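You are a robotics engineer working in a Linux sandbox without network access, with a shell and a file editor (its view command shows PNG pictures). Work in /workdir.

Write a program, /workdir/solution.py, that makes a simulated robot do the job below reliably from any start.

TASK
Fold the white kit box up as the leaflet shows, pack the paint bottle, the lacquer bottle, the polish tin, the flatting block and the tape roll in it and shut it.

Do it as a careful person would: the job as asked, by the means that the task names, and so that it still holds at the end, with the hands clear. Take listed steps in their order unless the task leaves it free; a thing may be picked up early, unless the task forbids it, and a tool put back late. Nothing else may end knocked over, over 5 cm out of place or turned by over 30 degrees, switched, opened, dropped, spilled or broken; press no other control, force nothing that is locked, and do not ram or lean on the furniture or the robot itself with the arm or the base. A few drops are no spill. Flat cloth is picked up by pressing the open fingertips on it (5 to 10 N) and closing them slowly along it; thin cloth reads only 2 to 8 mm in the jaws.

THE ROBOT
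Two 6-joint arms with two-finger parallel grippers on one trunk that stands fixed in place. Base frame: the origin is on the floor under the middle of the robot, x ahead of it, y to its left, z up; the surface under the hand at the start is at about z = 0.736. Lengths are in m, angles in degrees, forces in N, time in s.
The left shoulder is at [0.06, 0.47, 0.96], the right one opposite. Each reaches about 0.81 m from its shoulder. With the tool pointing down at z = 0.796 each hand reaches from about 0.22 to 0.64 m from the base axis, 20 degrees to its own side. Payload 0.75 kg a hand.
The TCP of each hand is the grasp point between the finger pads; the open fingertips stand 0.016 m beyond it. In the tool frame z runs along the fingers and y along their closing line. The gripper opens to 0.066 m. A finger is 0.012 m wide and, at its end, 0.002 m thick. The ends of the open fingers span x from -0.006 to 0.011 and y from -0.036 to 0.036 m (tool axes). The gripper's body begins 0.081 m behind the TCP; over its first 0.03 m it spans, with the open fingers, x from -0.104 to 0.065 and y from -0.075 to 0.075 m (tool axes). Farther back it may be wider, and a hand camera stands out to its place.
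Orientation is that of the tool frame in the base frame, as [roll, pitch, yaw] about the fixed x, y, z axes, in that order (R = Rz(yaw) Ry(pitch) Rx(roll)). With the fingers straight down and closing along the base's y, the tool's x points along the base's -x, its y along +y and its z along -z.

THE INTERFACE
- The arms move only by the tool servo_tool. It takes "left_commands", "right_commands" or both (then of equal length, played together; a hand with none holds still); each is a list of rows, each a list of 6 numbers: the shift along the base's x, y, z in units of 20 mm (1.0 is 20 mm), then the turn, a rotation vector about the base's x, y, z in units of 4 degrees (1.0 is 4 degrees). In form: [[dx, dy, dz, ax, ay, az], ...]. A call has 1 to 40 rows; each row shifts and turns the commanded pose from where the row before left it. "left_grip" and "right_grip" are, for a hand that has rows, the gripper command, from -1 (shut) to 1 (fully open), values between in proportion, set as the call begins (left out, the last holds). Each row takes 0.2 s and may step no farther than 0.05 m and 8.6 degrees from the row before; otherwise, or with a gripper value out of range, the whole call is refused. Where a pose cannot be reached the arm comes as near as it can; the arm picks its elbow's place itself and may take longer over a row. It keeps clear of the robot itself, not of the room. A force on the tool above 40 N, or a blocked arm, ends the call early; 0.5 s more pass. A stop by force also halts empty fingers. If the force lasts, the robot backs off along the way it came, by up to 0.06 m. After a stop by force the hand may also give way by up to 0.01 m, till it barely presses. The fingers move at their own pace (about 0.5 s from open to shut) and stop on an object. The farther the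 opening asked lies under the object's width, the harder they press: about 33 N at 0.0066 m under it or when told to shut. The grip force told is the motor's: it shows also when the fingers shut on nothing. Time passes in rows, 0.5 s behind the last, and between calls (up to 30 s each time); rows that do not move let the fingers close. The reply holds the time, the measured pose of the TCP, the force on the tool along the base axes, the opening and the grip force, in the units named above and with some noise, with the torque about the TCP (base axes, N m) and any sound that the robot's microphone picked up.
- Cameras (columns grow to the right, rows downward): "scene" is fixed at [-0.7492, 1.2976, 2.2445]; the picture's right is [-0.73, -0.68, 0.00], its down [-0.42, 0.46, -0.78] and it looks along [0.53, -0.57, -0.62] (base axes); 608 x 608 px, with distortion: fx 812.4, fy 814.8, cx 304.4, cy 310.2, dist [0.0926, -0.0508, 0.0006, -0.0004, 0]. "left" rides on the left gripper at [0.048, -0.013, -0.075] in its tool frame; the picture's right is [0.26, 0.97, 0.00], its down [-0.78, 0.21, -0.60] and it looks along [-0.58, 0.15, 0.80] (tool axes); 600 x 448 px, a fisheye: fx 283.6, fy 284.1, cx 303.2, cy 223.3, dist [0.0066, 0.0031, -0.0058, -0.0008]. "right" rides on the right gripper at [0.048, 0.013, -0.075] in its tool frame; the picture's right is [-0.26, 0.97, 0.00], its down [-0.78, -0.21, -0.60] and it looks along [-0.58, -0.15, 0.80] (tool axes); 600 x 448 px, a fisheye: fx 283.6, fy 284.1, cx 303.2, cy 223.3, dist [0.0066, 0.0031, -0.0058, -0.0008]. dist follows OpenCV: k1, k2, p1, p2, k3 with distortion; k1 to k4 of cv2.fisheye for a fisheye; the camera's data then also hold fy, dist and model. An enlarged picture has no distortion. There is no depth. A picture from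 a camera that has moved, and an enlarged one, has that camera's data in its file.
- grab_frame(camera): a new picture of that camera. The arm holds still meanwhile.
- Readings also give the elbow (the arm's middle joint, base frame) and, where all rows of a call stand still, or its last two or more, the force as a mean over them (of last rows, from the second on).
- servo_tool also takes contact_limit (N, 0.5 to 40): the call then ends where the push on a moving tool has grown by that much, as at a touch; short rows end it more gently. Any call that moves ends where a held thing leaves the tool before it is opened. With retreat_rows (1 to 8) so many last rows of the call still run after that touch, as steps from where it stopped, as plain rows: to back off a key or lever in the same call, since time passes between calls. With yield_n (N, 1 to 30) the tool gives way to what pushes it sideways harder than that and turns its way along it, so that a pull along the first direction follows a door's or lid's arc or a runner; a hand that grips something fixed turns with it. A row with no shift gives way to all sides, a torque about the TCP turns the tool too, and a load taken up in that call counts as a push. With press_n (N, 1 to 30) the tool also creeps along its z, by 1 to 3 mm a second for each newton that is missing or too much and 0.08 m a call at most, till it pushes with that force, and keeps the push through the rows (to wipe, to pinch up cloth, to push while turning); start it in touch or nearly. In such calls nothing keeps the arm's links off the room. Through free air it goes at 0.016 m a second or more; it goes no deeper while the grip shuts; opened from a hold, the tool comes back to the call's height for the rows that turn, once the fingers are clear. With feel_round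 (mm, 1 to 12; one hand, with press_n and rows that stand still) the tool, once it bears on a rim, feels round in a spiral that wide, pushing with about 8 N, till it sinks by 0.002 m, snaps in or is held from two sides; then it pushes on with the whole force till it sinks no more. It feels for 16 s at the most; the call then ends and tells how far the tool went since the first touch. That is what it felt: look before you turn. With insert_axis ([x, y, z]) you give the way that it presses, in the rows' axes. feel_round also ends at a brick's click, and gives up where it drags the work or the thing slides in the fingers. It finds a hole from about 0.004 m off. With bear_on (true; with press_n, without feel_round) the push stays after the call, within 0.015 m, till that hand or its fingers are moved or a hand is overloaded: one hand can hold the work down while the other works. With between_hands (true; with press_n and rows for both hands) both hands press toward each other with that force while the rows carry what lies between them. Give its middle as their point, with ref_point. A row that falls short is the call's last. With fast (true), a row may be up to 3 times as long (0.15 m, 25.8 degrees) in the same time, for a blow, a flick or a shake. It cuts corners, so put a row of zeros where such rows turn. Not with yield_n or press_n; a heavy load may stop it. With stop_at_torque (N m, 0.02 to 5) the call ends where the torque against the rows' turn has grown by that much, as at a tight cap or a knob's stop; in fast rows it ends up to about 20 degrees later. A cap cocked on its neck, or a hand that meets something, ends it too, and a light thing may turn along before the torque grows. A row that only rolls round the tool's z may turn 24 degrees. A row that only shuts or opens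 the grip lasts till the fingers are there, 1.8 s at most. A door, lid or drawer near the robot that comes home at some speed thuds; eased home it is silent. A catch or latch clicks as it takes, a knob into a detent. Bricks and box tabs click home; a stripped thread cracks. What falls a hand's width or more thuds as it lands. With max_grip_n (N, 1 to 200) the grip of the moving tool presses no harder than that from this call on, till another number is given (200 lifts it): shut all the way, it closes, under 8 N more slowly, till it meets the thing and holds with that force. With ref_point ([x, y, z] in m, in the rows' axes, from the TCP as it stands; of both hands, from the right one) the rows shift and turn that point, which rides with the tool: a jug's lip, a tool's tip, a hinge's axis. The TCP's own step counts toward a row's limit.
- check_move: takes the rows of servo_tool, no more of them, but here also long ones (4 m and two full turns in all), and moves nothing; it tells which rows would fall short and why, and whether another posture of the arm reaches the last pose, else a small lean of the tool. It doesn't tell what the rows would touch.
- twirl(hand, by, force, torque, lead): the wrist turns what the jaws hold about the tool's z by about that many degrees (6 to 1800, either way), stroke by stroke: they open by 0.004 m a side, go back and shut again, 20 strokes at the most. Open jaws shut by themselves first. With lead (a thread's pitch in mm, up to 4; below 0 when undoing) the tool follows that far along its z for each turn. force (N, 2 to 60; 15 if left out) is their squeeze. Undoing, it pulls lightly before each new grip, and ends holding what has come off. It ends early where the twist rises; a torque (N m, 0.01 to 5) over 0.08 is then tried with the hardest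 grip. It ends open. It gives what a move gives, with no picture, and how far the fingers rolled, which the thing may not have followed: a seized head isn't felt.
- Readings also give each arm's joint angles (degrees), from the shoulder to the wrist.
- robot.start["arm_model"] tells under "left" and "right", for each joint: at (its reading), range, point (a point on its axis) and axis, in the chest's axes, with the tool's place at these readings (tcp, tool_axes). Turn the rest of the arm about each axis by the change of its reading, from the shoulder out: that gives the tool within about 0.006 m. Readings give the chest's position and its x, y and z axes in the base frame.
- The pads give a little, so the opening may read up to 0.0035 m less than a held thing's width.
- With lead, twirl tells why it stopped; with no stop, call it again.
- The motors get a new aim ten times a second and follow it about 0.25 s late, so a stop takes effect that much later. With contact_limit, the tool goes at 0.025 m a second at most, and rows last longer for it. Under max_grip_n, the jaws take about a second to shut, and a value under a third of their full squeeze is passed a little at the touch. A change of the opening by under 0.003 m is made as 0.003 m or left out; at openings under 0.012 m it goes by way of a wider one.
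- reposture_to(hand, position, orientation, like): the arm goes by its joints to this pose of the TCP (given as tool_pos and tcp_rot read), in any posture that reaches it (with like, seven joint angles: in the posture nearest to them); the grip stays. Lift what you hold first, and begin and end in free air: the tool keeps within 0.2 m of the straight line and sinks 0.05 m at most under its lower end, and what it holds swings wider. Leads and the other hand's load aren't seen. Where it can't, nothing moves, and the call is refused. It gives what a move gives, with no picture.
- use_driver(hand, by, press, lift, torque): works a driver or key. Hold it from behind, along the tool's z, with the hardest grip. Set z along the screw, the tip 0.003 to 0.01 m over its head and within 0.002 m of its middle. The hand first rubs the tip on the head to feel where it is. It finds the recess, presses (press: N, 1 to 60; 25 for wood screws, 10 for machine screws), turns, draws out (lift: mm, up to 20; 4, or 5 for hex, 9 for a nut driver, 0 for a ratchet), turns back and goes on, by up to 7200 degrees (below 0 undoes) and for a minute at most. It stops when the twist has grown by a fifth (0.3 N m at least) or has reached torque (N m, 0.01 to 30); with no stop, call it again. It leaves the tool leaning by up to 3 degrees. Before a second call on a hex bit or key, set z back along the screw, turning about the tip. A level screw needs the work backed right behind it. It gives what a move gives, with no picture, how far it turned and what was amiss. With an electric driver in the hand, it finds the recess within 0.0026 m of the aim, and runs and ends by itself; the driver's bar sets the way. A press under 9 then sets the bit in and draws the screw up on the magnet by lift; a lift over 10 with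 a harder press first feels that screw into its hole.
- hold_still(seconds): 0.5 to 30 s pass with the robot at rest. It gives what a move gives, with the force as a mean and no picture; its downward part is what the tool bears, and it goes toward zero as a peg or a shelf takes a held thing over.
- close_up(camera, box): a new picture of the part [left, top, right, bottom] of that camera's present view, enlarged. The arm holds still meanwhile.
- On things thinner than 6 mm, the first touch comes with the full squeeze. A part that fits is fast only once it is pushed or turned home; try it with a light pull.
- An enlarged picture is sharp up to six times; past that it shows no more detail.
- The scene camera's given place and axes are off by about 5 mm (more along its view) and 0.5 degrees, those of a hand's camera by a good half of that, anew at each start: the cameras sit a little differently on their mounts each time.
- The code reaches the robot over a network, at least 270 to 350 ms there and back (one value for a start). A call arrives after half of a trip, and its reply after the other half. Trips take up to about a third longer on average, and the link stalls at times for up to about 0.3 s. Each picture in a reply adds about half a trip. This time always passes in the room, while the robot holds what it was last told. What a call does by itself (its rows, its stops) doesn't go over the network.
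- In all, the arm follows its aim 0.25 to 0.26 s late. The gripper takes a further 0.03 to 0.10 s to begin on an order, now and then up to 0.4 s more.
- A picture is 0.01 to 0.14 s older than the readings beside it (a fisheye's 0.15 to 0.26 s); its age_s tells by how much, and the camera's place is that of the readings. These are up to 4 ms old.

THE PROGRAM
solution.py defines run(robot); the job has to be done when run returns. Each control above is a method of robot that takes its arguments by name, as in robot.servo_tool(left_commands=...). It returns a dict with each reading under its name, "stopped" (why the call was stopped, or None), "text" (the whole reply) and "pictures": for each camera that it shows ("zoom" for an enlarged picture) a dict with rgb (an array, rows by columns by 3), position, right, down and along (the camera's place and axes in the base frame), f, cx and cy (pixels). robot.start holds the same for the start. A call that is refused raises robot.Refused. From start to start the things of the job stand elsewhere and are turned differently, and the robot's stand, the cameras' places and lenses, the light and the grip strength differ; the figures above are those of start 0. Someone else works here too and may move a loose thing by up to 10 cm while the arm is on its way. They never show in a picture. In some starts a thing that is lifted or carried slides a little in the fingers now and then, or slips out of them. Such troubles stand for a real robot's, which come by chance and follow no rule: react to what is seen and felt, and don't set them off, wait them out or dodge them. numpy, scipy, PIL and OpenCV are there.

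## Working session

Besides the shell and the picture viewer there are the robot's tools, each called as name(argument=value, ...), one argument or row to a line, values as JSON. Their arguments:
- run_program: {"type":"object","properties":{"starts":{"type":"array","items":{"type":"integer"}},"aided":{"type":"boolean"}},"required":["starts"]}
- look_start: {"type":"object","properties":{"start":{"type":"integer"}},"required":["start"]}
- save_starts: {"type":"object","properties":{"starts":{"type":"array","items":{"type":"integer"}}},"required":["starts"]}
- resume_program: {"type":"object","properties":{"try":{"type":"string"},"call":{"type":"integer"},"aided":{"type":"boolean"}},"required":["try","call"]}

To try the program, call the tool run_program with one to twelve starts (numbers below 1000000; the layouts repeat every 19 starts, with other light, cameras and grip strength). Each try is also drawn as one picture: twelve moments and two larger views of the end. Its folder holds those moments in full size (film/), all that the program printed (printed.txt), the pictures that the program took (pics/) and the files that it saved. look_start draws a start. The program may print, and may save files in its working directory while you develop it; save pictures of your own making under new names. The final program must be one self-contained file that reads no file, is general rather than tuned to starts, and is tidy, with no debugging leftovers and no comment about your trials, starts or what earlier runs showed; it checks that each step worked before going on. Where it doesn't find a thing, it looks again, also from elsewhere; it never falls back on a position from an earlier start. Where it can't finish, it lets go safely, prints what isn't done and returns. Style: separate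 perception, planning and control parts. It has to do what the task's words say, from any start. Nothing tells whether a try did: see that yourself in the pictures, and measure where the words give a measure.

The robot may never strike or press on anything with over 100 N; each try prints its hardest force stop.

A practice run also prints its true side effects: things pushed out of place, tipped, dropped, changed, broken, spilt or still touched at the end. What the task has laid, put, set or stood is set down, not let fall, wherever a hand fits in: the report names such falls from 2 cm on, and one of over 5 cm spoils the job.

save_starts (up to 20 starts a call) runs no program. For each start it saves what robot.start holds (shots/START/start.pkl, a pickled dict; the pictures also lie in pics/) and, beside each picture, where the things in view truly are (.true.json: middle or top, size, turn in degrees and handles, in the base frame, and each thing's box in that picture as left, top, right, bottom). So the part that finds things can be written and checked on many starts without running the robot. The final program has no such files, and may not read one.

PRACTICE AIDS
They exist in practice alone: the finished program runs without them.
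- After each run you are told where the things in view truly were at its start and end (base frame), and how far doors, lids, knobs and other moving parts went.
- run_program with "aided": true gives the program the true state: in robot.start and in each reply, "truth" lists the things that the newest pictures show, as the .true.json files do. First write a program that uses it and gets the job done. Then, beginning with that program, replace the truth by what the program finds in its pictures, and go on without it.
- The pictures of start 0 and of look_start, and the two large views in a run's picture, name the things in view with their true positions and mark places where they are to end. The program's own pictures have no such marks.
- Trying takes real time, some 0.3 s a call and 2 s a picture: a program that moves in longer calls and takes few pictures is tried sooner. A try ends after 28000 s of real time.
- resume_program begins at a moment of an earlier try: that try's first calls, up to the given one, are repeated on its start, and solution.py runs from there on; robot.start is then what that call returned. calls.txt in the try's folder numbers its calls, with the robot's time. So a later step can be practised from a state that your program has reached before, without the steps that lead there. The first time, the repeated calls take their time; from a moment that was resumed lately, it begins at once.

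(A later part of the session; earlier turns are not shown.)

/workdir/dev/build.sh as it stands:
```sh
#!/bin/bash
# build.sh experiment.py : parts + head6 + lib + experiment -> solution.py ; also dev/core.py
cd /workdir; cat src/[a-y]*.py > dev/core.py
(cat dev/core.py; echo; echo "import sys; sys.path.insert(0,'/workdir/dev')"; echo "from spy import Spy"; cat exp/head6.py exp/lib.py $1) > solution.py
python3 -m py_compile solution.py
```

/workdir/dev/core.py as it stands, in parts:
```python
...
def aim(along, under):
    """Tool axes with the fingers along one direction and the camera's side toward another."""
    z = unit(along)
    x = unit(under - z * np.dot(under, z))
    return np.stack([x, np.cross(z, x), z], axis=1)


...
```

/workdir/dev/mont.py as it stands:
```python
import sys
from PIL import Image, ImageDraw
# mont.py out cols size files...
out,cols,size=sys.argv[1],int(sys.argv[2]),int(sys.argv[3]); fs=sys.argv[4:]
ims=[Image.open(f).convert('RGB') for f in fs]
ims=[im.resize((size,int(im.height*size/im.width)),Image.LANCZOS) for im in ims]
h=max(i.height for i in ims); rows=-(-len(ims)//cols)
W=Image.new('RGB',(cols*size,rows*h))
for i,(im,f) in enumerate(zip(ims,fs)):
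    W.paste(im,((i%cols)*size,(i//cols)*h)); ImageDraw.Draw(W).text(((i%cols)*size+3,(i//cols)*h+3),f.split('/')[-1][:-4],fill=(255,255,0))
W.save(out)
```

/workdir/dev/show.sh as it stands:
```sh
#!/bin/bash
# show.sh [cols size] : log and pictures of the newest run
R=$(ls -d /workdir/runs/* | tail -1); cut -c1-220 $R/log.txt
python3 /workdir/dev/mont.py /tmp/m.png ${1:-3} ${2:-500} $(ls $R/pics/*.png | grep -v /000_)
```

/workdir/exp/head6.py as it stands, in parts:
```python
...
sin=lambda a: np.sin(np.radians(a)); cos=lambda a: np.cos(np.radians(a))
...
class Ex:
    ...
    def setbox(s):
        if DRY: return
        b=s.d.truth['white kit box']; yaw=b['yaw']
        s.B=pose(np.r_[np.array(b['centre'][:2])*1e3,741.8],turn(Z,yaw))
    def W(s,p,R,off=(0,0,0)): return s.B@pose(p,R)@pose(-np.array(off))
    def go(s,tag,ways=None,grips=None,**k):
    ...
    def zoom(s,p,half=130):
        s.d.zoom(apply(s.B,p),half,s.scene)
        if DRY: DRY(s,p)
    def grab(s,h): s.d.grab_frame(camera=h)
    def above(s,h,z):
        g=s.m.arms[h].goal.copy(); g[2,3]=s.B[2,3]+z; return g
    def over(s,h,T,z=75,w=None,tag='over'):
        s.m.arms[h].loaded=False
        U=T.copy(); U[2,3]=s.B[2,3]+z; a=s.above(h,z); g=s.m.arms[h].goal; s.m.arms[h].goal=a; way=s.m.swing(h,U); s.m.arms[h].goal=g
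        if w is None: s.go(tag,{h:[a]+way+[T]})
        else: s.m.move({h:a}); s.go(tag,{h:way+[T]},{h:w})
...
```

View /tmp/m.png

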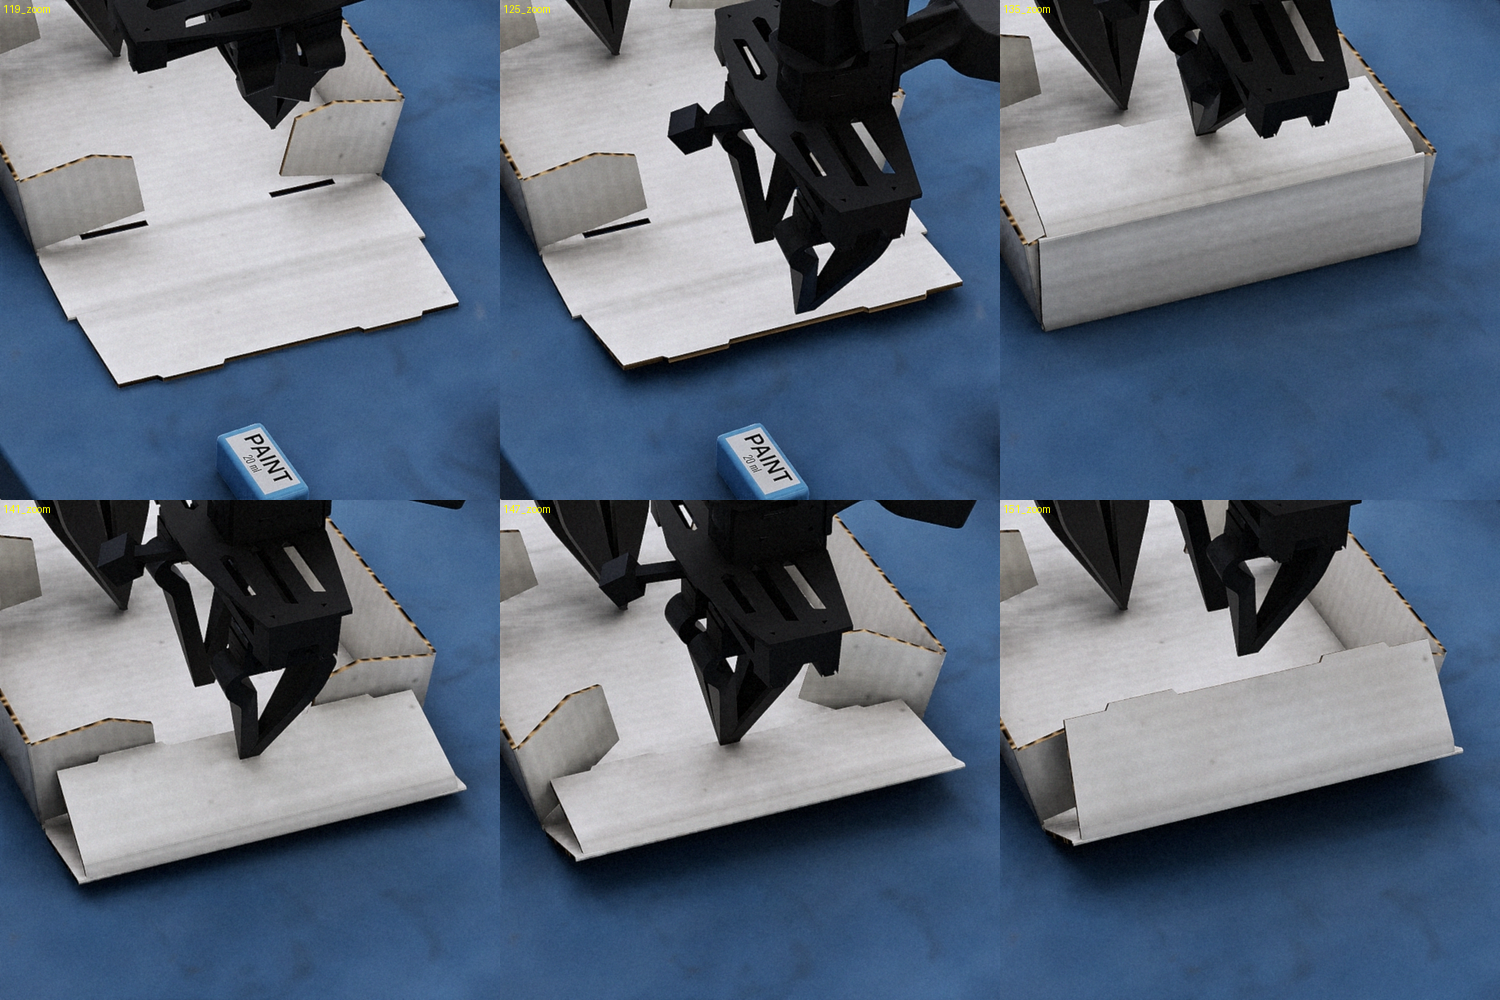

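```bash
cd /workdir && cat > exp/e14.py <<'EOF'
RESUME=(33,102)
def main(e):
    h=R; A=e.m.arms[h]; W=e.W
    def chainp(f,g,d=37): return np.array([0,-86.5-51.2*cos(f)-6.8*cos(f+g/2)-d*cos(f+g)-2*sin(f+g),51.2*sin(f)+6.8*sin(f+g/2)+d*sin(f+g)-2*cos(f+g)])
    B=lambda p,lean,w=0: W(p,aim([0,lean,-1],-X),(0,w/2+1,0))
    e.go('open',{h:B(chainp(55,55),0.55,52)},{h:52},speed=60)
    for f in (75,85): e.go('f%d'%f,{h:B(chainp(f,f),0.58,52)},speed=60)
    e.zoom([0,-80,20],120)
    def AB(a,b,tag):
        a=np.array([0,*a],float); b=np.array([0,*b],float); d=b-a
        e.go(tag,{h:W((a+b)/2,aim([0,d[2],-d[1]],-X))},{h:np.linalg.norm(d)},speed=40,rest=2)
    AB((-90,30),(-47,55),'g90'); e.zoom([0,-80,20],120)
    AB((-89,28),(-45,40),'g110')
    AB((-89,24),(-50,28),'g130'); e.zoom([0,-80,20],120)
    AB((-89,19),(-60,19),'g150'); e.zoom([0,-80,20],120)
    AB((-89,17),(-71,17),'g170'); e.zoom([0,-80,20],120)
    AB((-88,16),(-78,16),'g180')
    AB((-84,16),(-82,16),'shut'); e.zoom([0,-80,20],120)
    e.go('open',None,{h:30},rest=4); e.go('up',{h:e.above(h,90)}); e.zoom([0,-80,20],120); e.grab(L)
EOF
dev/build.sh exp/e14.py
```

```text
(no output)
```

resume_program(
  try="033_start6",
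  call=102,
  aided=true,
)

```text
start 6: the program ran to its end; ended at 314 s after 15 calls; force stops 0; side effects: kit box is still touched; kit box front is still touched; kit box inner is still touched; picture: runs/034_start6/film.png
truly, at the start (base frame, m): white kit box middle [0.39, -0.05, 0.742], turned 0.0 degrees; paint bottle middle [0.35, -0.336, 0.751], turned -85.0 degrees; white kit box inside top [0.39, -0.049, 0.743], turned 0.0 degrees; lacquer bottle middle [0.384, -0.455, 0.751], turned -91.0 degrees; polish tin middle [0.49, -0.34, 0.75], turned 131.0 degrees; flatting block middle [0.283, 0.336, 0.75], turned -37.0 degrees; tape roll middle [0.444, 0.369, 0.749], turned 100.0 degrees; white kit box back wall middle [0.39, 0.062, 0.742], turned to -0.0 degrees (shut 90.0, open 0.0); white kit box left back ear middle [0.268, 0.062, 0.742], turned to 0.0 degrees (shut 90.0, open 0.0); white kit box lid middle [0.39, 0.169, 0.742], turned to 0.0 degrees (shut 90.0, open 0.0); white kit box left lid wing middle [0.279, 0.172, 0.742], turned to 0.0 degrees (shut 90.0, open 0.0); white kit box left side middle [0.268, -0.05, 0.742], turned to 0.0 degrees (shut 90.0, open 0.0); white kit box right back ear middle [0.512, 0.061, 0.742], turned to 0.0 degrees (shut 90.0, open 0.0); white kit box right lid wing middle [0.502, 0.172, 0.742], turned to 0.0 degrees (shut 90.0, open 0.0); white kit box left front ear middle [0.268, -0.163, 0.742], turned to -0.0 degrees (shut 90.0, open 0.0); white kit box right side middle [0.512, -0.05, 0.742], turned to 0.0 degrees (shut 90.0, open 0.0)
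truly, at the end (base frame, m): white kit box middle [0.402, -0.035, 0.742], turned 2.0 degrees; paint bottle middle [0.35, -0.336, 0.751], turned -85.0 degrees; white kit box inside top [0.402, -0.034, 0.743], turned 2.0 degrees; lacquer bottle middle [0.384, -0.455, 0.751], turned -91.0 degrees; polish tin middle [0.49, -0.34, 0.75], turned 131.0 degrees; flatting block middle [0.283, 0.336, 0.75], turned -37.0 degrees; tape roll middle [0.444, 0.369, 0.749], turned 100.0 degrees; white kit box wall top middle [0.404, -0.119, 0.795], turned to 48.6 degrees (shut 90.0, open 0.0); white kit box inner wall middle [0.404, -0.113, 0.773], turned to 122.1 degrees (shut 90.0, open 0.0); white kit box front wall middle [0.404, -0.122, 0.768], turned to 90.5 degrees (shut 90.0, open 0.0); white kit box back wall middle [0.398, 0.077, 0.742], turned to 0.0 degrees (shut 90.0, open 0.0); white kit box right front ear middle [0.472, -0.117, 0.769], turned to 89.9 degrees (shut 90.0, open 0.0); white kit box left back ear middle [0.33, 0.047, 0.769], turned to 87.6 degrees (shut 90.0, open 0.0); white kit box right back ear middle [0.468, 0.05, 0.769], turned to 88.6 degrees (shut 90.0, open 0.0); white kit box left front ear middle [0.336, -0.121, 0.769], turned to 89.9 degrees (shut 90.0, open 0.0); white kit box left side middle [0.304, -0.038, 0.768], turned to 87.5 degrees (shut 90.0, open 0.0)
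truly, parts that move: white kit box back wall turns from 90 (shut) to 0 (open) degrees: -0 at the start, -0 to -0 on the way, 0 at the end; white kit box left back ear turns from 90 (shut) to 0 (open) degrees: 0 at the start, -0.6 to 146.5 on the way, 87.6 at the end; white kit box lid turns from 90 (shut) to 0 (open) degrees: 0 at the start, 0 to 0 on the way, -0 at the end; white kit box left lid wing turns from 90 (shut) to 0 (open) degrees: 0 at the start, 0 to 0 on the way, 0 at the end; white kit box left side turns from 90 (shut) to 0 (open) degrees: 0 at the start, 0 to 87.5 on the way, 87.5 at the end; white kit box right back ear turns from 90 (shut) to 0 (open) degrees: 0 at the start, -1.2 to 148.4 on the way, 88.6 at the end; white kit box right lid wing turns from 90 (shut) to 0 (open) degrees: 0 at the start, 0 to 0 on the way, 0 at the end; white kit box left front ear turns from 90 (shut) to 0 (open) degrees: -0 at the start, -0.6 to 149.2 on the way, 89.9 at the end
```

```bash
cd /workdir && dev/show.sh 4 450
```

```text
103 open r [ 1 -132 70] e[ 1 -2 -2] F[ 4 -1 6] w52 | fw=52.8 iw=10.2 lbe=87.6 lfe=89.1 ls=79.5 rbe=88.6 rfe=90.1 rs=77.8 wt=45.0 box [401, -36, 742] 2 0
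104 f75 r [ 1 -90 65] e[ 1 -1 2] F[-9 -8 8] w52 | fw=85.0 iw=8.9 lbe=87.6 lfe=89.1 ls=79.5 rbe=88.6 rfe=90.4 rs=77.8 wt=43.0 box [401, -36, 742] 2 0
105 f85 r [ 1 -77 54] e[ 1 -2 3] F[-11 -14 10] w51 | fw=91.8 iw=29.3 lbe=87.6 lfe=98.2 ls=79.9 rbe=88.6 rfe=101.4 rs=78.9 wt=40.4 box [401, -36, 742] 2 0
107 g90 r [ 3 -71 46] e[ 3 -3 4] F[-10 -13 12] w52 | fw=91.6 iw=47.1 lbe=87.6 lfe=97.6 ls=80.6 rbe=88.6 rfe=101.6 rs=80.3 wt=38.7 box [401, -36, 742] 2 0
109 g110 r [ 6 -66 45] e[ 6 1 11] F[-13 -15 16] w45 | fw=91.4 iw=63.4 lbe=87.6 lfe=96.6 ls=81.4 rbe=88.6 rfe=100.7 rs=82.1 wt=35.2 box [401, -36, 742] 2 0
110 g130 r [ 6 -69 35] e[6 1 9] F[ -9 -12 12] w39 | fw=90.7 iw=89.0 lbe=87.6 lfe=92.8 ls=83.0 rbe=88.6 rfe=93.4 rs=83.6 wt=32.9 box [401, -35, 742] 2 0
112 g150 r [ 6 -73 30] e[ 6 1 11] F[-11 -14 14] w30 | fw=90.6 iw=103.4 lbe=87.6 lfe=91.8 ls=84.8 rbe=88.6 rfe=91.8 rs=84.8 wt=36.2 box [401, -35, 742] 2 0
114 g170 r [ 6 -78 28] e[ 6 2 11] F[11 9 5] w21 | fw=89.2 iw=111.9 lbe=87.6 lfe=89.5 ls=85.8 rbe=88.6 rfe=89.5 rs=85.8 wt=41.3 box [402, -35, 742] 2 0
   # 14 stopped in row 3 (right hand): the held thing left the tool; the commanded pose is now the measured one ['stopped in row 3 (right hand): the held thing left the tool; the commanded pose is now the measured one']
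116 g180 STOP r [ 6 -82 27] e[0 0 0] F[9 7 5] w12 | fw=90.4 iw=122.1 lbe=87.6 lfe=89.9 ls=87.4 rbe=88.6 rfe=89.9 rs=87.4 wt=48.6 box [402, -35, 742] 2 0
```

View /tmp/m.png

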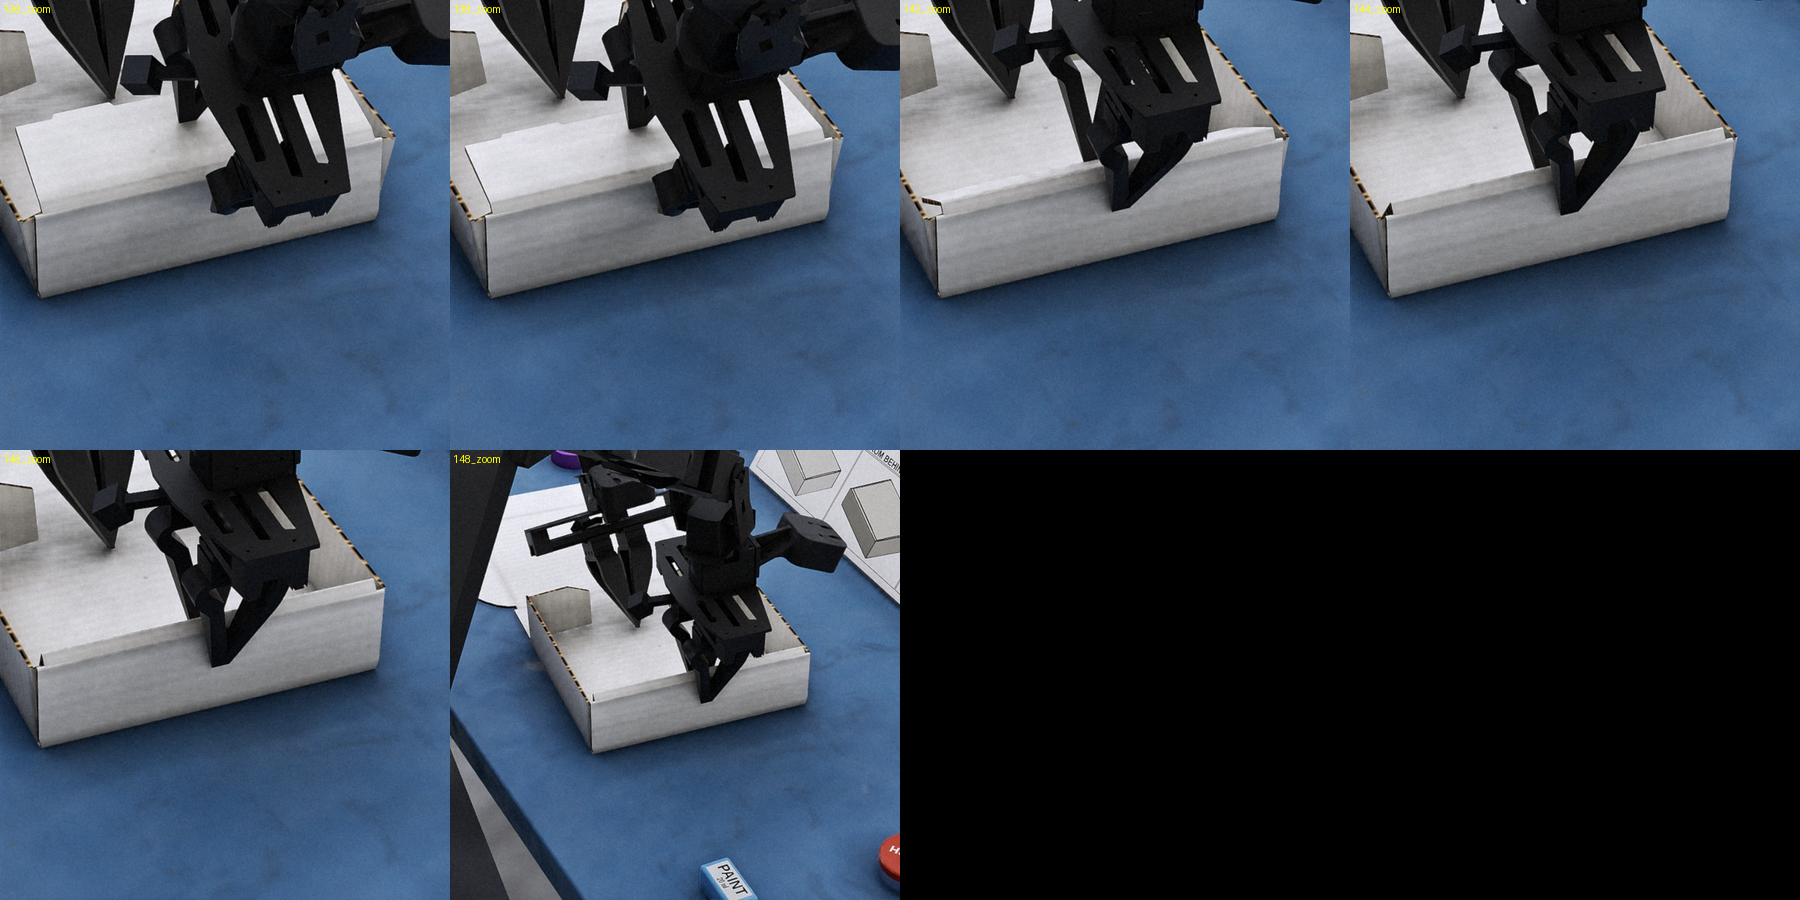

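```bash
cd /workdir && cat > exp/e14.py <<'EOF'
RESUME=(34,116)
def main(e):
    h=R; A=e.m.arms[h]; W=e.W
    e.go('shut',None,{h:0},rest=6); e.zoom([0,-80,20],120); e.grab(L); e.grab(R)
    T=A.tip
    for f in (5,10,15): e.go('down',{h:(T,-Z*f)},rest=3)
    e.go('relax',{h:A.tip})
    e.go('open',None,{h:30},rest=4); e.go('up',{h:e.above(h,90)}); e.zoom([0,-80,20],120); e.grab(L); e.grab(R)
EOF
dev/build.sh exp/e14.py
```

```text
(no output)
```

resume_program(
  try="034_start6",
  call=116,
  aided=true,
)

```text
start 6: the program ran to its end; ended at 328 s after 13 calls; force stops 0; side effects: none; picture: runs/035_start6/film.png
truly, at the start (base frame, m): white kit box middle [0.39, -0.05, 0.742], turned 0.0 degrees; paint bottle middle [0.35, -0.336, 0.751], turned -85.0 degrees; white kit box inside top [0.39, -0.049, 0.743], turned 0.0 degrees; lacquer bottle middle [0.384, -0.455, 0.751], turned -91.0 degrees; polish tin middle [0.49, -0.34, 0.75], turned 131.0 degrees; flatting block middle [0.283, 0.336, 0.75], turned -37.0 degrees; tape roll middle [0.444, 0.369, 0.749], turned 100.0 degrees; white kit box back wall middle [0.39, 0.062, 0.742], turned to -0.0 degrees (shut 90.0, open 0.0); white kit box left back ear middle [0.268, 0.062, 0.742], turned to 0.0 degrees (shut 90.0, open 0.0); white kit box lid middle [0.39, 0.169, 0.742], turned to 0.0 degrees (shut 90.0, open 0.0); white kit box left lid wing middle [0.279, 0.172, 0.742], turned to 0.0 degrees (shut 90.0, open 0.0); white kit box left side middle [0.268, -0.05, 0.742], turned to 0.0 degrees (shut 90.0, open 0.0); white kit box right back ear middle [0.512, 0.061, 0.742], turned to 0.0 degrees (shut 90.0, open 0.0); white kit box right lid wing middle [0.502, 0.172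, 0.742], turned to 0.0 degrees (shut 90.0, open 0.0); white kit box left front ear middle [0.268, -0.163, 0.742], turned to -0.0 degrees (shut 90.0, open 0.0); white kit box right side middle [0.512, -0.05, 0.742], turned to 0.0 degrees (shut 90.0, open 0.0)
truly, at the end (base frame, m): white kit box middle [0.404, -0.035, 0.742], turned 2.0 degrees; paint bottle middle [0.35, -0.336, 0.751], turned -85.0 degrees; white kit box inside top [0.404, -0.033, 0.743], turned 2.0 degrees; lacquer bottle middle [0.384, -0.455, 0.751], turned -91.0 degrees; polish tin middle [0.49, -0.34, 0.75], turned 131.0 degrees; tape roll middle [0.444, 0.369, 0.749], turned 100.0 degrees; white kit box back wall middle [0.399, 0.077, 0.742], turned to -0.1 degrees (shut 90.0, open 0.0); white kit box inner wall middle [0.408, -0.131, 0.799], turned to 71.0 degrees (shut 90.0, open 0.0); white kit box left back ear middle [0.329, 0.046, 0.771], turned to 87.5 degrees (shut 90.0, open 0.0); white kit box right back ear middle [0.473, 0.052, 0.772], turned to 88.5 degrees (shut 90.0, open 0.0); white kit box wall top middle [0.409, -0.154, 0.785], turned to 32.9 degrees (shut 90.0, open 0.0); white kit box front wall middle [0.408, -0.138, 0.762], turned to 51.7 degrees (shut 90.0, open 0.0); white kit box right front ear middle [0.479, -0.116, 0.772], turned to 88.3 degrees (shut 90.0, open 0.0); white kit box left front ear middle [0.337, -0.122, 0.771], turned to 88.6 degrees (shut 90.0, open 0.0); white kit box left side middle [0.304, -0.039, 0.767], turned to 83.1 degrees (shut 90.0, open 0.0); white kit box right side middle [0.504, -0.031, 0.767], turned to 81.2 degrees (shut 90.0, open 0.0)
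truly, parts that move: white kit box back wall turns from 90 (shut) to 0 (open) degrees: -0 at the start, -0.1 to 0.6 on the way, -0.1 at the end; white kit box left back ear turns from 90 (shut) to 0 (open) degrees: 0 at the start, 0 to 87.6 on the way, 87.5 at the end; white kit box lid turns from 90 (shut) to 0 (open) degrees: 0 at the start, 0 to 0 on the way, 0 at the end; white kit box left lid wing turns from 90 (shut) to 0 (open) degrees: 0 at the start, 0 to 0 on the way, 0 at the end; white kit box left side turns from 90 (shut) to 0 (open) degrees: 0 at the start, 0 to 87.9 on the way, 83.1 at the end; white kit box right back ear turns from 90 (shut) to 0 (open) degrees: 0 at the start, 0 to 88.6 on the way, 88.5 at the end; white kit box right lid wing turns from 90 (shut) to 0 (open) degrees: 0 at the start, 0 to 0 on the way, 0 at the end; white kit box left front ear turns from 90 (shut) to 0 (open) degrees: -0 at the start, -0 to 98.3 on the way, 88.6 at the end
```

```bash
cd /workdir && dev/show.sh 3 600
```

```text
117 shut r [ 7 -84 27] e[ 1 -2 0] F[-1 -2 0] w8 | fw=90.6 iw=122.2 lbe=87.6 lfe=90.0 ls=87.6 rbe=88.6 rfe=90.0 wt=56.8 box [402, -35, 742] 2 0
121 down r [ 7 -84 27] e[0 0 0] F[9 9 7] w8 | fw=90.5 iw=121.1 lbe=87.6 lfe=90.0 ls=87.8 rbe=88.6 rfe=90.0 rs=87.8 wt=58.3 box [402, -35, 742] 2 0
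122 down r [ 7 -84 27] e[0 0 0] F[10 11 10] w8 | fw=90.5 iw=120.8 lbe=87.6 lfe=90.0 ls=87.8 rbe=88.6 rfe=90.0 rs=87.8 wt=58.6 box [402, -35, 742] 2 0
123 down r [ 7 -84 27] e[0 0 0] F[11 11 12] w8 | fw=90.5 iw=120.5 lbe=87.6 lfe=90.0 ls=87.8 rbe=88.6 rfe=90.0 rs=87.8 wt=58.9 box [402, -35, 742] 2 0
124 relax r [ 9 -83 29] e[2 1 2] F[ -2 -3 -10] w8 | bw=0.6 fw=90.5 iw=120.4 lbe=87.6 lfe=90.0 ls=87.9 rbe=88.6 rfe=90.0 rs=87.9 wt=59.0 box [404, -35, 743] 2 1
125 open r [ 13 -77 39] e[ 6 7 12] F[ 1 1 -6] w30 | fw=84.8 iw=91.0 lbe=87.6 lfe=89.1 ls=87.4 rbe=88.5 rfe=89.1 rs=87.4 wt=41.5 box [404, -35, 742] 2 0
126 up r [ 13 -79 100] e[ 6 4 10] F[-1 -1 -8] w30 | fw=51.7 iw=71.0 lbe=87.5 lfe=88.6 ls=83.1 rbe=88.5 rfe=88.3 rs=81.2 wt=32.9 box [404, -35, 742] 2 0
```

View /tmp/m.png

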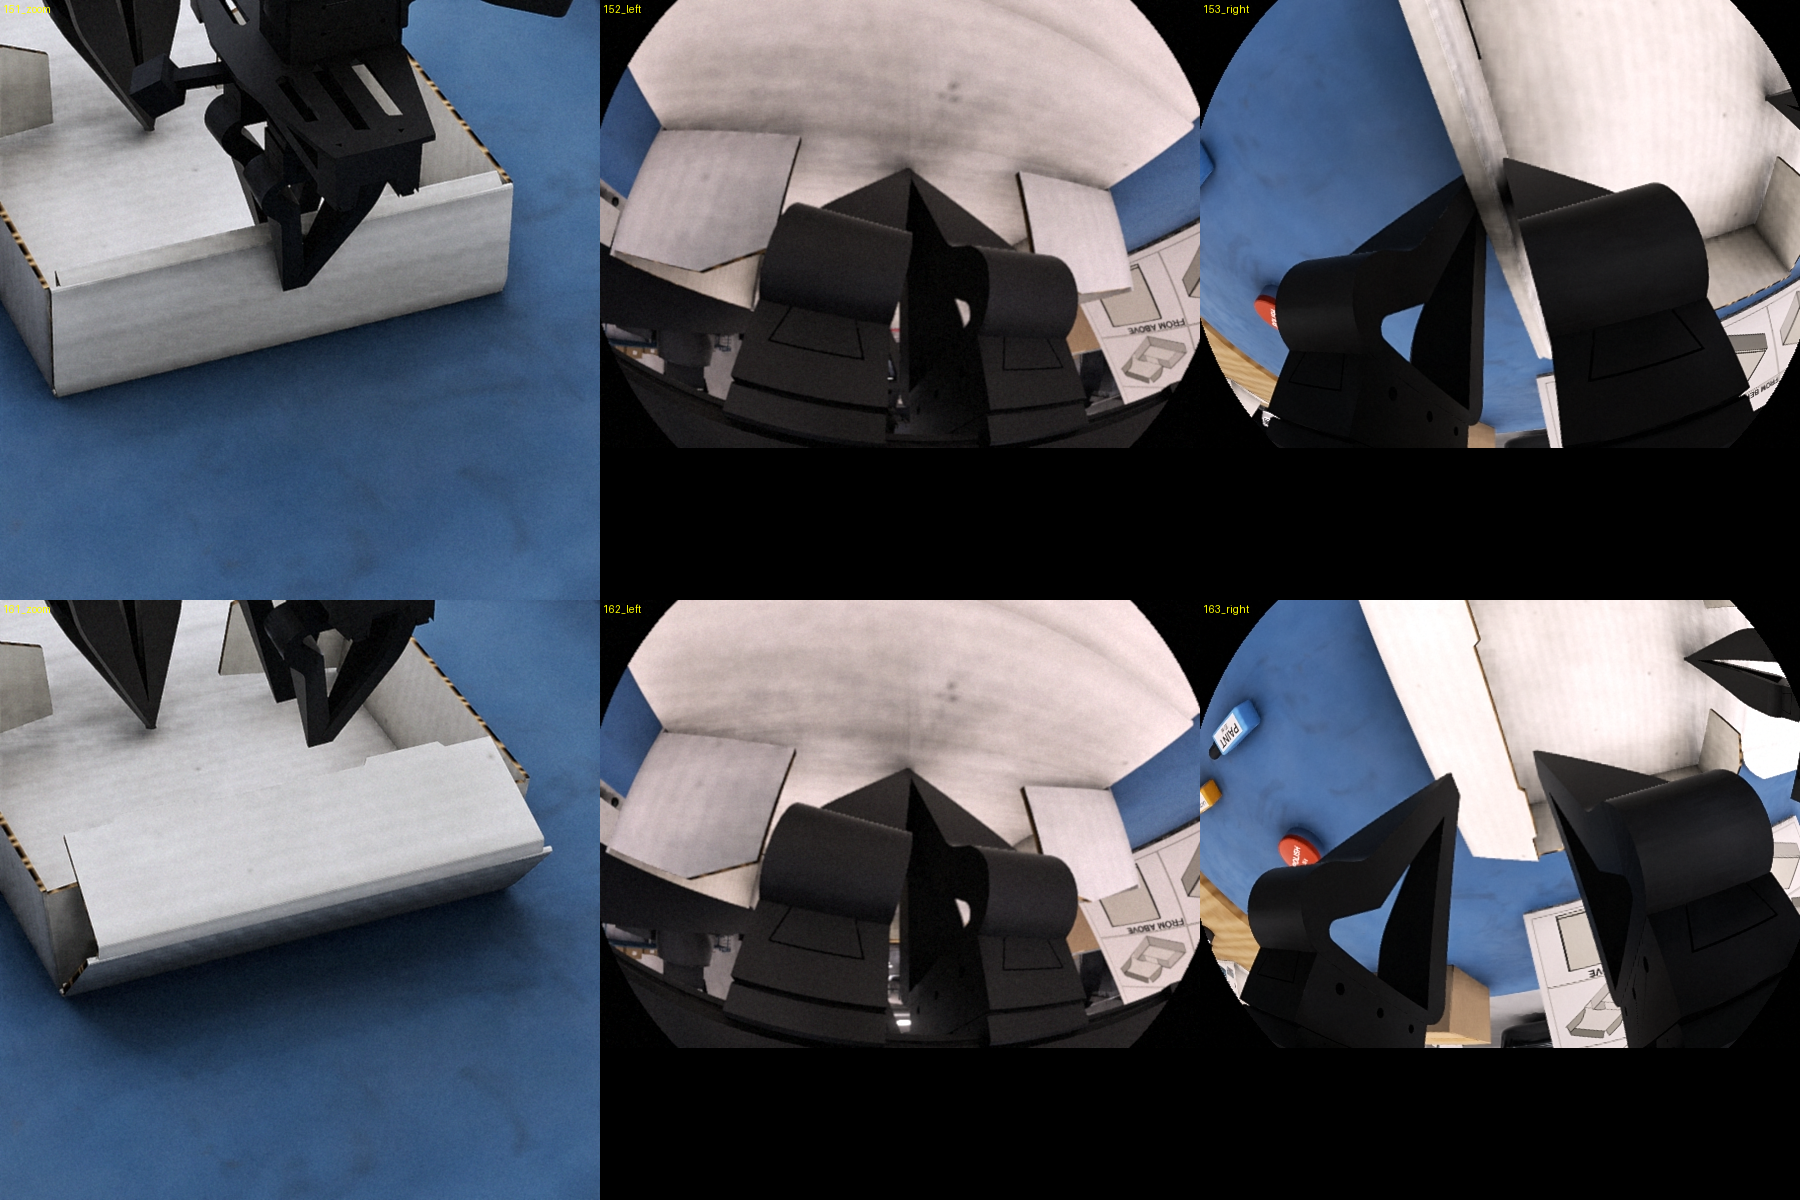

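```bash
cd /workdir && cat > exp/e14.py <<'EOF'
RESUME=(34,114)
def main(e):
    h=R; A=e.m.arms[h]; W=e.W
    e.folds.update({'front':90,'rim':90,'inner':90})
    e.go('ease',{h:W([6,-80,26],aim([0,0,-1],-X))})
    for w in (14,10): e.go('w',None,{h:w},rest=4)
    e.go('w',None,{h:18},rest=4)
    e.go('slide',{h:W([50,-80,20],aim([0,0,-1],-X))},speed=40)
    for w in (14,10,6): e.go('w',None,{h:w},rest=4)
    e.zoom([0,-80,20],120); e.grab(R); e.setbox()
    RL=aim([0.25,-0.5,-1],Y)
    e.over(L,W([-55,-81,65],RL),75); e.m.arms[L].loaded=True
    for f in (0,5,10,15,20): e.go('press',{L:(W([-55,-81,53],RL),-Z*f)},rest=3,speed=30)
    e.zoom([0,-80,20],120); e.grab(R)
    e.go('w',None,{h:11},rest=4)
    e.go('w',None,{h:0},rest=4)
    e.go('off',{L:W([-55,-71,85],RL)})
    e.go('open',None,{h:30},rest=4); e.go('up',{h:e.above(h,90)}); e.zoom([0,-80,20],120); e.grab(R)
EOF
dev/build.sh exp/e14.py; python3 dev/dry.py
```

```text
!! up {'l rail/r cam': 1}
```

resume_program(
  try="034_start6",
  call=114,
  aided=true,
)

```text
start 6: the program ran to its end; ended at 314 s after 3 calls; force stops 0; side effects: kit box front is still touched; kit box inner is still touched; picture: runs/036_start6/film.png
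truly, at the start (base frame, m): white kit box middle [0.39, -0.05, 0.742], turned 0.0 degrees; paint bottle middle [0.35, -0.336, 0.751], turned -85.0 degrees; white kit box inside top [0.39, -0.049, 0.743], turned 0.0 degrees; lacquer bottle middle [0.384, -0.455, 0.751], turned -91.0 degrees; polish tin middle [0.49, -0.34, 0.75], turned 131.0 degrees; flatting block middle [0.283, 0.336, 0.75], turned -37.0 degrees; tape roll middle [0.444, 0.369, 0.749], turned 100.0 degrees; white kit box back wall middle [0.39, 0.062, 0.742], turned to -0.0 degrees (shut 90.0, open 0.0); white kit box left back ear middle [0.268, 0.062, 0.742], turned to 0.0 degrees (shut 90.0, open 0.0); white kit box lid middle [0.39, 0.169, 0.742], turned to 0.0 degrees (shut 90.0, open 0.0); white kit box left lid wing middle [0.279, 0.172, 0.742], turned to 0.0 degrees (shut 90.0, open 0.0); white kit box left side middle [0.268, -0.05, 0.742], turned to 0.0 degrees (shut 90.0, open 0.0); white kit box right back ear middle [0.512, 0.061, 0.742], turned to 0.0 degrees (shut 90.0, open 0.0); white kit box right lid wing middle [0.502, 0.172, 0.742], turned to 0.0 degrees (shut 90.0, open 0.0); white kit box left front ear middle [0.268, -0.163, 0.742], turned to -0.0 degrees (shut 90.0, open 0.0); white kit box right side middle [0.512, -0.05, 0.742], turned to 0.0 degrees (shut 90.0, open 0.0)
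truly, at the end (base frame, m): white kit box middle [0.403, -0.035, 0.742], turned 2.0 degrees; paint bottle middle [0.35, -0.336, 0.751], turned -85.0 degrees; white kit box inside top [0.403, -0.033, 0.743], turned 2.0 degrees; lacquer bottle middle [0.384, -0.455, 0.751], turned -91.0 degrees; polish tin middle [0.49, -0.34, 0.75], turned 131.0 degrees; flatting block middle [0.283, 0.336, 0.75], turned -37.0 degrees; tape roll middle [0.444, 0.369, 0.749], turned 100.0 degrees; white kit box wall top middle [0.406, -0.119, 0.796], turned to 39.0 degrees (shut 90.0, open 0.0); white kit box inner wall middle [0.405, -0.109, 0.774], turned to 121.3 degrees (shut 90.0, open 0.0); white kit box front wall middle [0.406, -0.121, 0.768], turned to 90.1 degrees (shut 90.0, open 0.0); white kit box back wall middle [0.399, 0.077, 0.742], turned to -0.0 degrees (shut 90.0, open 0.0); white kit box right front ear middle [0.474, -0.116, 0.769], turned to 89.7 degrees (shut 90.0, open 0.0); white kit box left back ear middle [0.331, 0.047, 0.769], turned to 87.5 degrees (shut 90.0, open 0.0); white kit box right back ear middle [0.469, 0.051, 0.769], turned to 88.5 degrees (shut 90.0, open 0.0); white kit box left front ear middle [0.337, -0.12, 0.769], turned to 89.7 degrees (shut 90.0, open 0.0); white kit box left side middle [0.305, -0.038, 0.768], turned to 87.1 degrees (shut 90.0, open 0.0)
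truly, parts that move: white kit box back wall turns from 90 (shut) to 0 (open) degrees: -0 at the start, -0 to 1.6 on the way, -0 at the end; white kit box left back ear turns from 90 (shut) to 0 (open) degrees: 0 at the start, 0 to 87.6 on the way, 87.5 at the end; white kit box lid turns from 90 (shut) to 0 (open) degrees: 0 at the start, 0 to 0 on the way, 0 at the end; white kit box left lid wing turns from 90 (shut) to 0 (open) degrees: 0 at the start, 0 to 0 on the way, 0 at the end; white kit box left side turns from 90 (shut) to 0 (open) degrees: 0 at the start, 0 to 87.3 on the way, 87.1 at the end; white kit box right back ear turns from 90 (shut) to 0 (open) degrees: 0 at the start, 0 to 88.6 on the way, 88.5 at the end; white kit box right lid wing turns from 90 (shut) to 0 (open) degrees: 0 at the start, 0 to 0 on the way, 0 at the end; white kit box left front ear turns from 90 (shut) to 0 (open) degrees: -0 at the start, -0 to 98.3 on the way, 89.7 at the end
```

```bash
cd /workdir && dev/show.sh 3 600
```

```text
115 ease r [ 6 -78 33] e[0 2 7] F[-12 -9 -4] w20 | bw=1.6 fw=89.4 iw=113.7 lbe=87.6 lfe=89.5 ls=86.4 rbe=88.6 rfe=89.5 wt=42.2 box [402, -35, 744] 2 2
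   # 2 stopped in row 3 (right hand): the held thing left the tool; the commanded pose is now the measured one ['stopped in row 3 (right hand): the held thing left the tool; the commanded pose is now the measured one']
116 w STOP r [ 8 -81 33] e[0 0 0] F[-7 -7 -2] w11 | bw=1.5 fw=90.5 iw=123.6 lbe=87.6 lfe=89.9 ls=87.3 rbe=88.6 rfe=89.9 wt=48.7 box [403, -35, 744] 2 2
```

View /tmp/m.png

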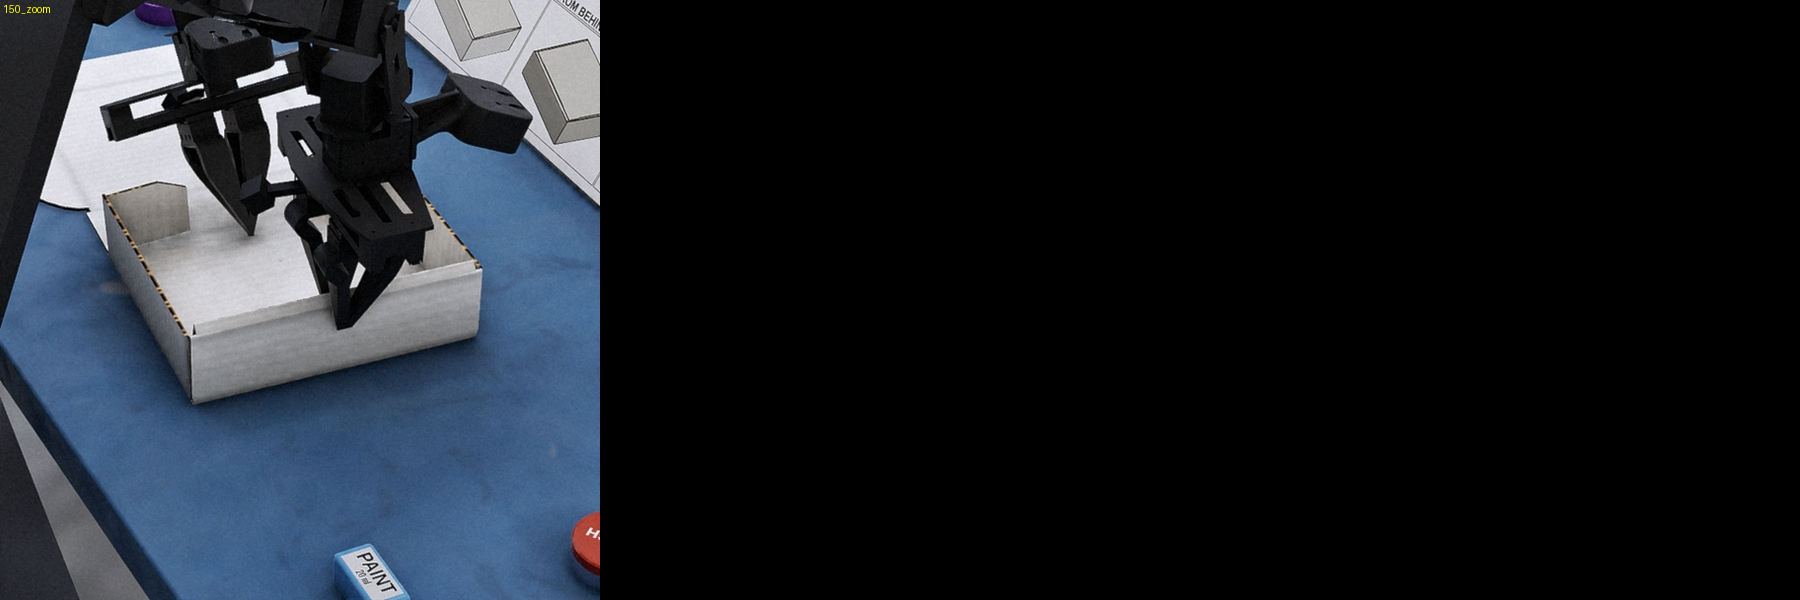

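```bash
cd /workdir && python3 - <<'EOF'
import pickle,numpy as np
for r,ix in (('034',(5,7,8,14)),('036',(1,2))):
    log=pickle.load(open(f'runs/{r}_start6/log.pkl','rb'))
    for i in ix:
        l=log[i]; print('-----',r,i,l['call'],{k:(np.round(v,2).tolist()) for k,v in l['kw'].items()})
        print('\n'.join(x for x in l['reply']['text'].split('\n') if not x.startswith(('left','chest'))))
EOF
```

```text
----- 034 5 servo_tool {'right_commands': [[0.0, 0.14, -0.22, 0.0, -0.03, 0.04], [0.0, 0.14, -0.22, 0.0, 0.0, -0.0], [0.0, 0.0, 0.0, 0.0, 0.0, 0.0], [0.0, 0.0, 0.0, 0.0, 0.0, 0.0]], 'right_grip': 0.51}
time: 301.7
right_tool_pos: [0.4126, -0.1166, 0.8061]
right_tcp_rot: [148.0, -1.4, 178.3]
right_ft_force: [-9.4, -11.6, 10.9]
right_mean force: [-10.22, -13.32, 11.76]
right_moment: [0.13, 0.33, 0.34]
right_width: 0.0517
right_grip_force: 0.0
right_joint angles: [35.0, 32.7, 0.0, 100.3, 46.5, 37.1, 1.5]
right_elbow: [0.2339, -0.3481, 1.1799]
right joints allow a turn about the tool's z of: [170.0, -170.0]
----- 034 7 servo_tool {'right_commands': [[-0.08, 0.08, -0.14, -1.29, 0.1, 0.05], [-0.05, 0.1, -0.13, -1.25, 0.05, 0.04], [-0.05, 0.09, -0.14, -1.25, 0.05, 0.04], [0.0, 0.0, 0.0, 0.0, 0.0, 0.0], [0.0, 0.0, 0.0, 0.0, 0.0, 0.0]], 'right_grip': 0.38}
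time: 304.1
right_tool_pos: [0.4122, -0.1081, 0.8052]
right_tcp_rot: [162.3, -1.0, 178.7]
right_ft_force: [-11.9, -15.1, 14.2]
right_mean force: [-13.15, -15.44, 15.7]
right_moment: [0.47, -0.12, 0.03]
right_width: 0.0451
right_grip_force: 0.1
right_joint angles: [40.3, 35.2, 0.0, 90.6, 19.9, 44.7, 28.7]
right_elbow: [0.2289, -0.3268, 1.1708]
right joints allow a turn about the tool's z of: [140.0, -200.0]
----- 034 8 servo_tool {'right_commands': [[-0.04, 0.0, -0.2, -1.18, 0.04, 0.04], [-0.04, -0.0, -0.21, -1.18, 0.04, 0.04], [0.0, 0.0, 0.0, 0.0, 0.0, 0.0], [0.0, 0.0, 0.0, 0.0, 0.0, 0.0]], 'right_grip': 0.19}
time: 305.7
right_tool_pos: [0.4112, -0.1083, 0.7948]
right_tcp_rot: [172.1, -0.8, 178.4]
right_ft_force: [-8.1, -11.0, 9.9]
right_mean force: [-9.47, -12.21, 11.57]
right_moment: [0.28, -0.09, 0.04]
right_width: 0.0394
right_grip_force: 0.7
right_joint angles: [43.4, 38.9, 0.0, 84.2, 7.9, 52.1, 40.4]
right_elbow: [0.2309, -0.309, 1.156]
right joints allow a turn about the tool's z of: [130.0, -210.0]
----- 034 14 servo_tool {'right_commands': [[0.0, -0.15, -0.06, -0.0, -0.0, -0.0], [0.0, 0.0, 0.0, 0.0, 0.0, 0.0], [0.0, 0.0, 0.0, 0.0, 0.0, 0.0]], 'right_grip': -0.7}
time: 313.0
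right_tool_pos: [0.4102, -0.12, 0.7864]
right_tcp_rot: [177.9, -0.8, 178.7]
right_ft_force: [-3.7, -3.1, 0.8]
right_mean force: [8.95, 6.67, 4.84]
right_moment: [0.25, -0.28, -0.06]
right_width: 0.0121
right_grip_force: 8.9
right_joint angles: [44.2, 40.5, 0.0, 82.5, 2.5, 56.0, 44.1]
right_elbow: [0.232, -0.3031, 1.1499]
right joints allow a turn about the tool's z of: [130.0, -220.0]
stopped in row 3 (right hand): the held thing left the tool; the commanded pose is now the measured one
----- 036 1 servo_tool {'right_commands': [[0.43, 0.14, 0.65, 0.12, -0.11, 0.02], [0.0, 0.0, 0.0, 0.0, 0.0, 0.0]]}
time: 311.7
right_tool_pos: [0.4105, -0.1156, 0.7922]
right_tcp_rot: [178.1, -1.6, 179.0]
right_ft_force: [-11.6, -9.1, -3.6]
right_moment: [0.18, -0.3, -0.07]
right_width: 0.0196
right_grip_force: 9.1
right_joint angles: [44.3, 40.9, 0.0, 80.4, 2.9, 58.5, 43.8]
right_elbow: [0.233, -0.301, 1.1481]
right joints allow a turn about the tool's z of: [130.0, -220.0]
----- 036 2 servo_tool {'right_commands': [[0.0, 0.0, 0.0, 0.0, 0.0, 0.0], [0.0, 0.0, 0.0, 0.0, 0.0, 0.0], [0.0, 0.0, 0.0, 0.0, 0.0, 0.0], [0.0, 0.0, 0.0, 0.0, 0.0, 0.0]], 'right_grip': -0.58}
time: 313.3
right_tool_pos: [0.4122, -0.1189, 0.7923]
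right_tcp_rot: [178.5, -1.6, 179.2]
right_ft_force: [2.9, 1.7, -0.5]
right_mean force: [-6.78, -6.91, -1.77]
right_moment: [-0.13, 0.04, 0.07]
right_width: 0.0107
right_grip_force: 19.6
right_joint angles: [44.0, 40.9, 0.0, 80.4, 2.7, 58.8, 43.4]
right_elbow: [0.2341, -0.3022, 1.148]
right joints allow a turn about the tool's z of: [130.0, -220.0]
stopped in row 3 (right hand): the held thing left the tool; the commanded pose is now the measured one
```

```bash
cd /workdir && cat > exp/e14.py <<'EOF'
RESUME=(33,102)
def main(e):
    h=R; A=e.m.arms[h]; W=e.W; U=45
    def chainp(f,g,d=37): return np.array([U,-86.5-51.2*cos(f)-6.8*cos(f+g/2)-d*cos(f+g)-2*sin(f+g),51.2*sin(f)+6.8*sin(f+g/2)+d*sin(f+g)-2*cos(f+g)])
    B=lambda p,lean,w=0: W(p,aim([0,lean,-1],-X),(0,w/2+1,0))
    e.go('back',{h:[B([0,-185,70],0.55),B([U,-185,70],0.55)]})
    e.go('open',{h:B(chainp(55,55),0.55,52)},{h:52},speed=60)
    for f in (75,85): e.go('f%d'%f,{h:B(chainp(f,f),0.58,52)},speed=60)
    e.folds.update({'front':90,'rim':90,'inner':90})
    def AB(a,b,tag,f=4,w=None,**k):
        a=np.array([U,*a],float); b=np.array([U,*b],float); d=b-a
        e.go(tag,{h:(W((a+b)/2,aim([0,d[2],-d[1]],-X)),-Z*f)},{h:np.linalg.norm(d) if w is None else w},speed=40,**k)
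    AB((-90,30),(-47,55),'g90')
    AB((-89,28),(-45,40),'g110')
    AB((-89,24),(-50,28),'g130')
    AB((-89,19),(-60,19),'g150'); e.zoom([0,-80,20],120)
    AB((-88,17),(-78,17),'shut',w=0,rest=8,max_grip_n=12)
    e.zoom([0,-80,20],120); e.grab(R); e.setbox()
    RL=aim([0.25,-0.5,-1],Y)
    e.over(L,W([-55,-81,65],RL),75); e.m.arms[L].loaded=True
    for f in (0,5,10,15,20): e.go('press',{L:(W([-55,-81,53],RL),-Z*f)},rest=3,speed=30)
    e.zoom([0,-80,20],120); e.grab(R)
    e.go('w',None,{h:0},rest=4,max_grip_n=200)
    e.go('off',{L:W([-55,-41,85],RL)})
    e.go('open',None,{h:30},rest=4); e.go('up',{h:e.above(h,90)}); e.zoom([0,-80,20],120); e.grab(R)
EOF
dev/build.sh exp/e14.py; python3 dev/dry.py
```

```text
(no output)
```

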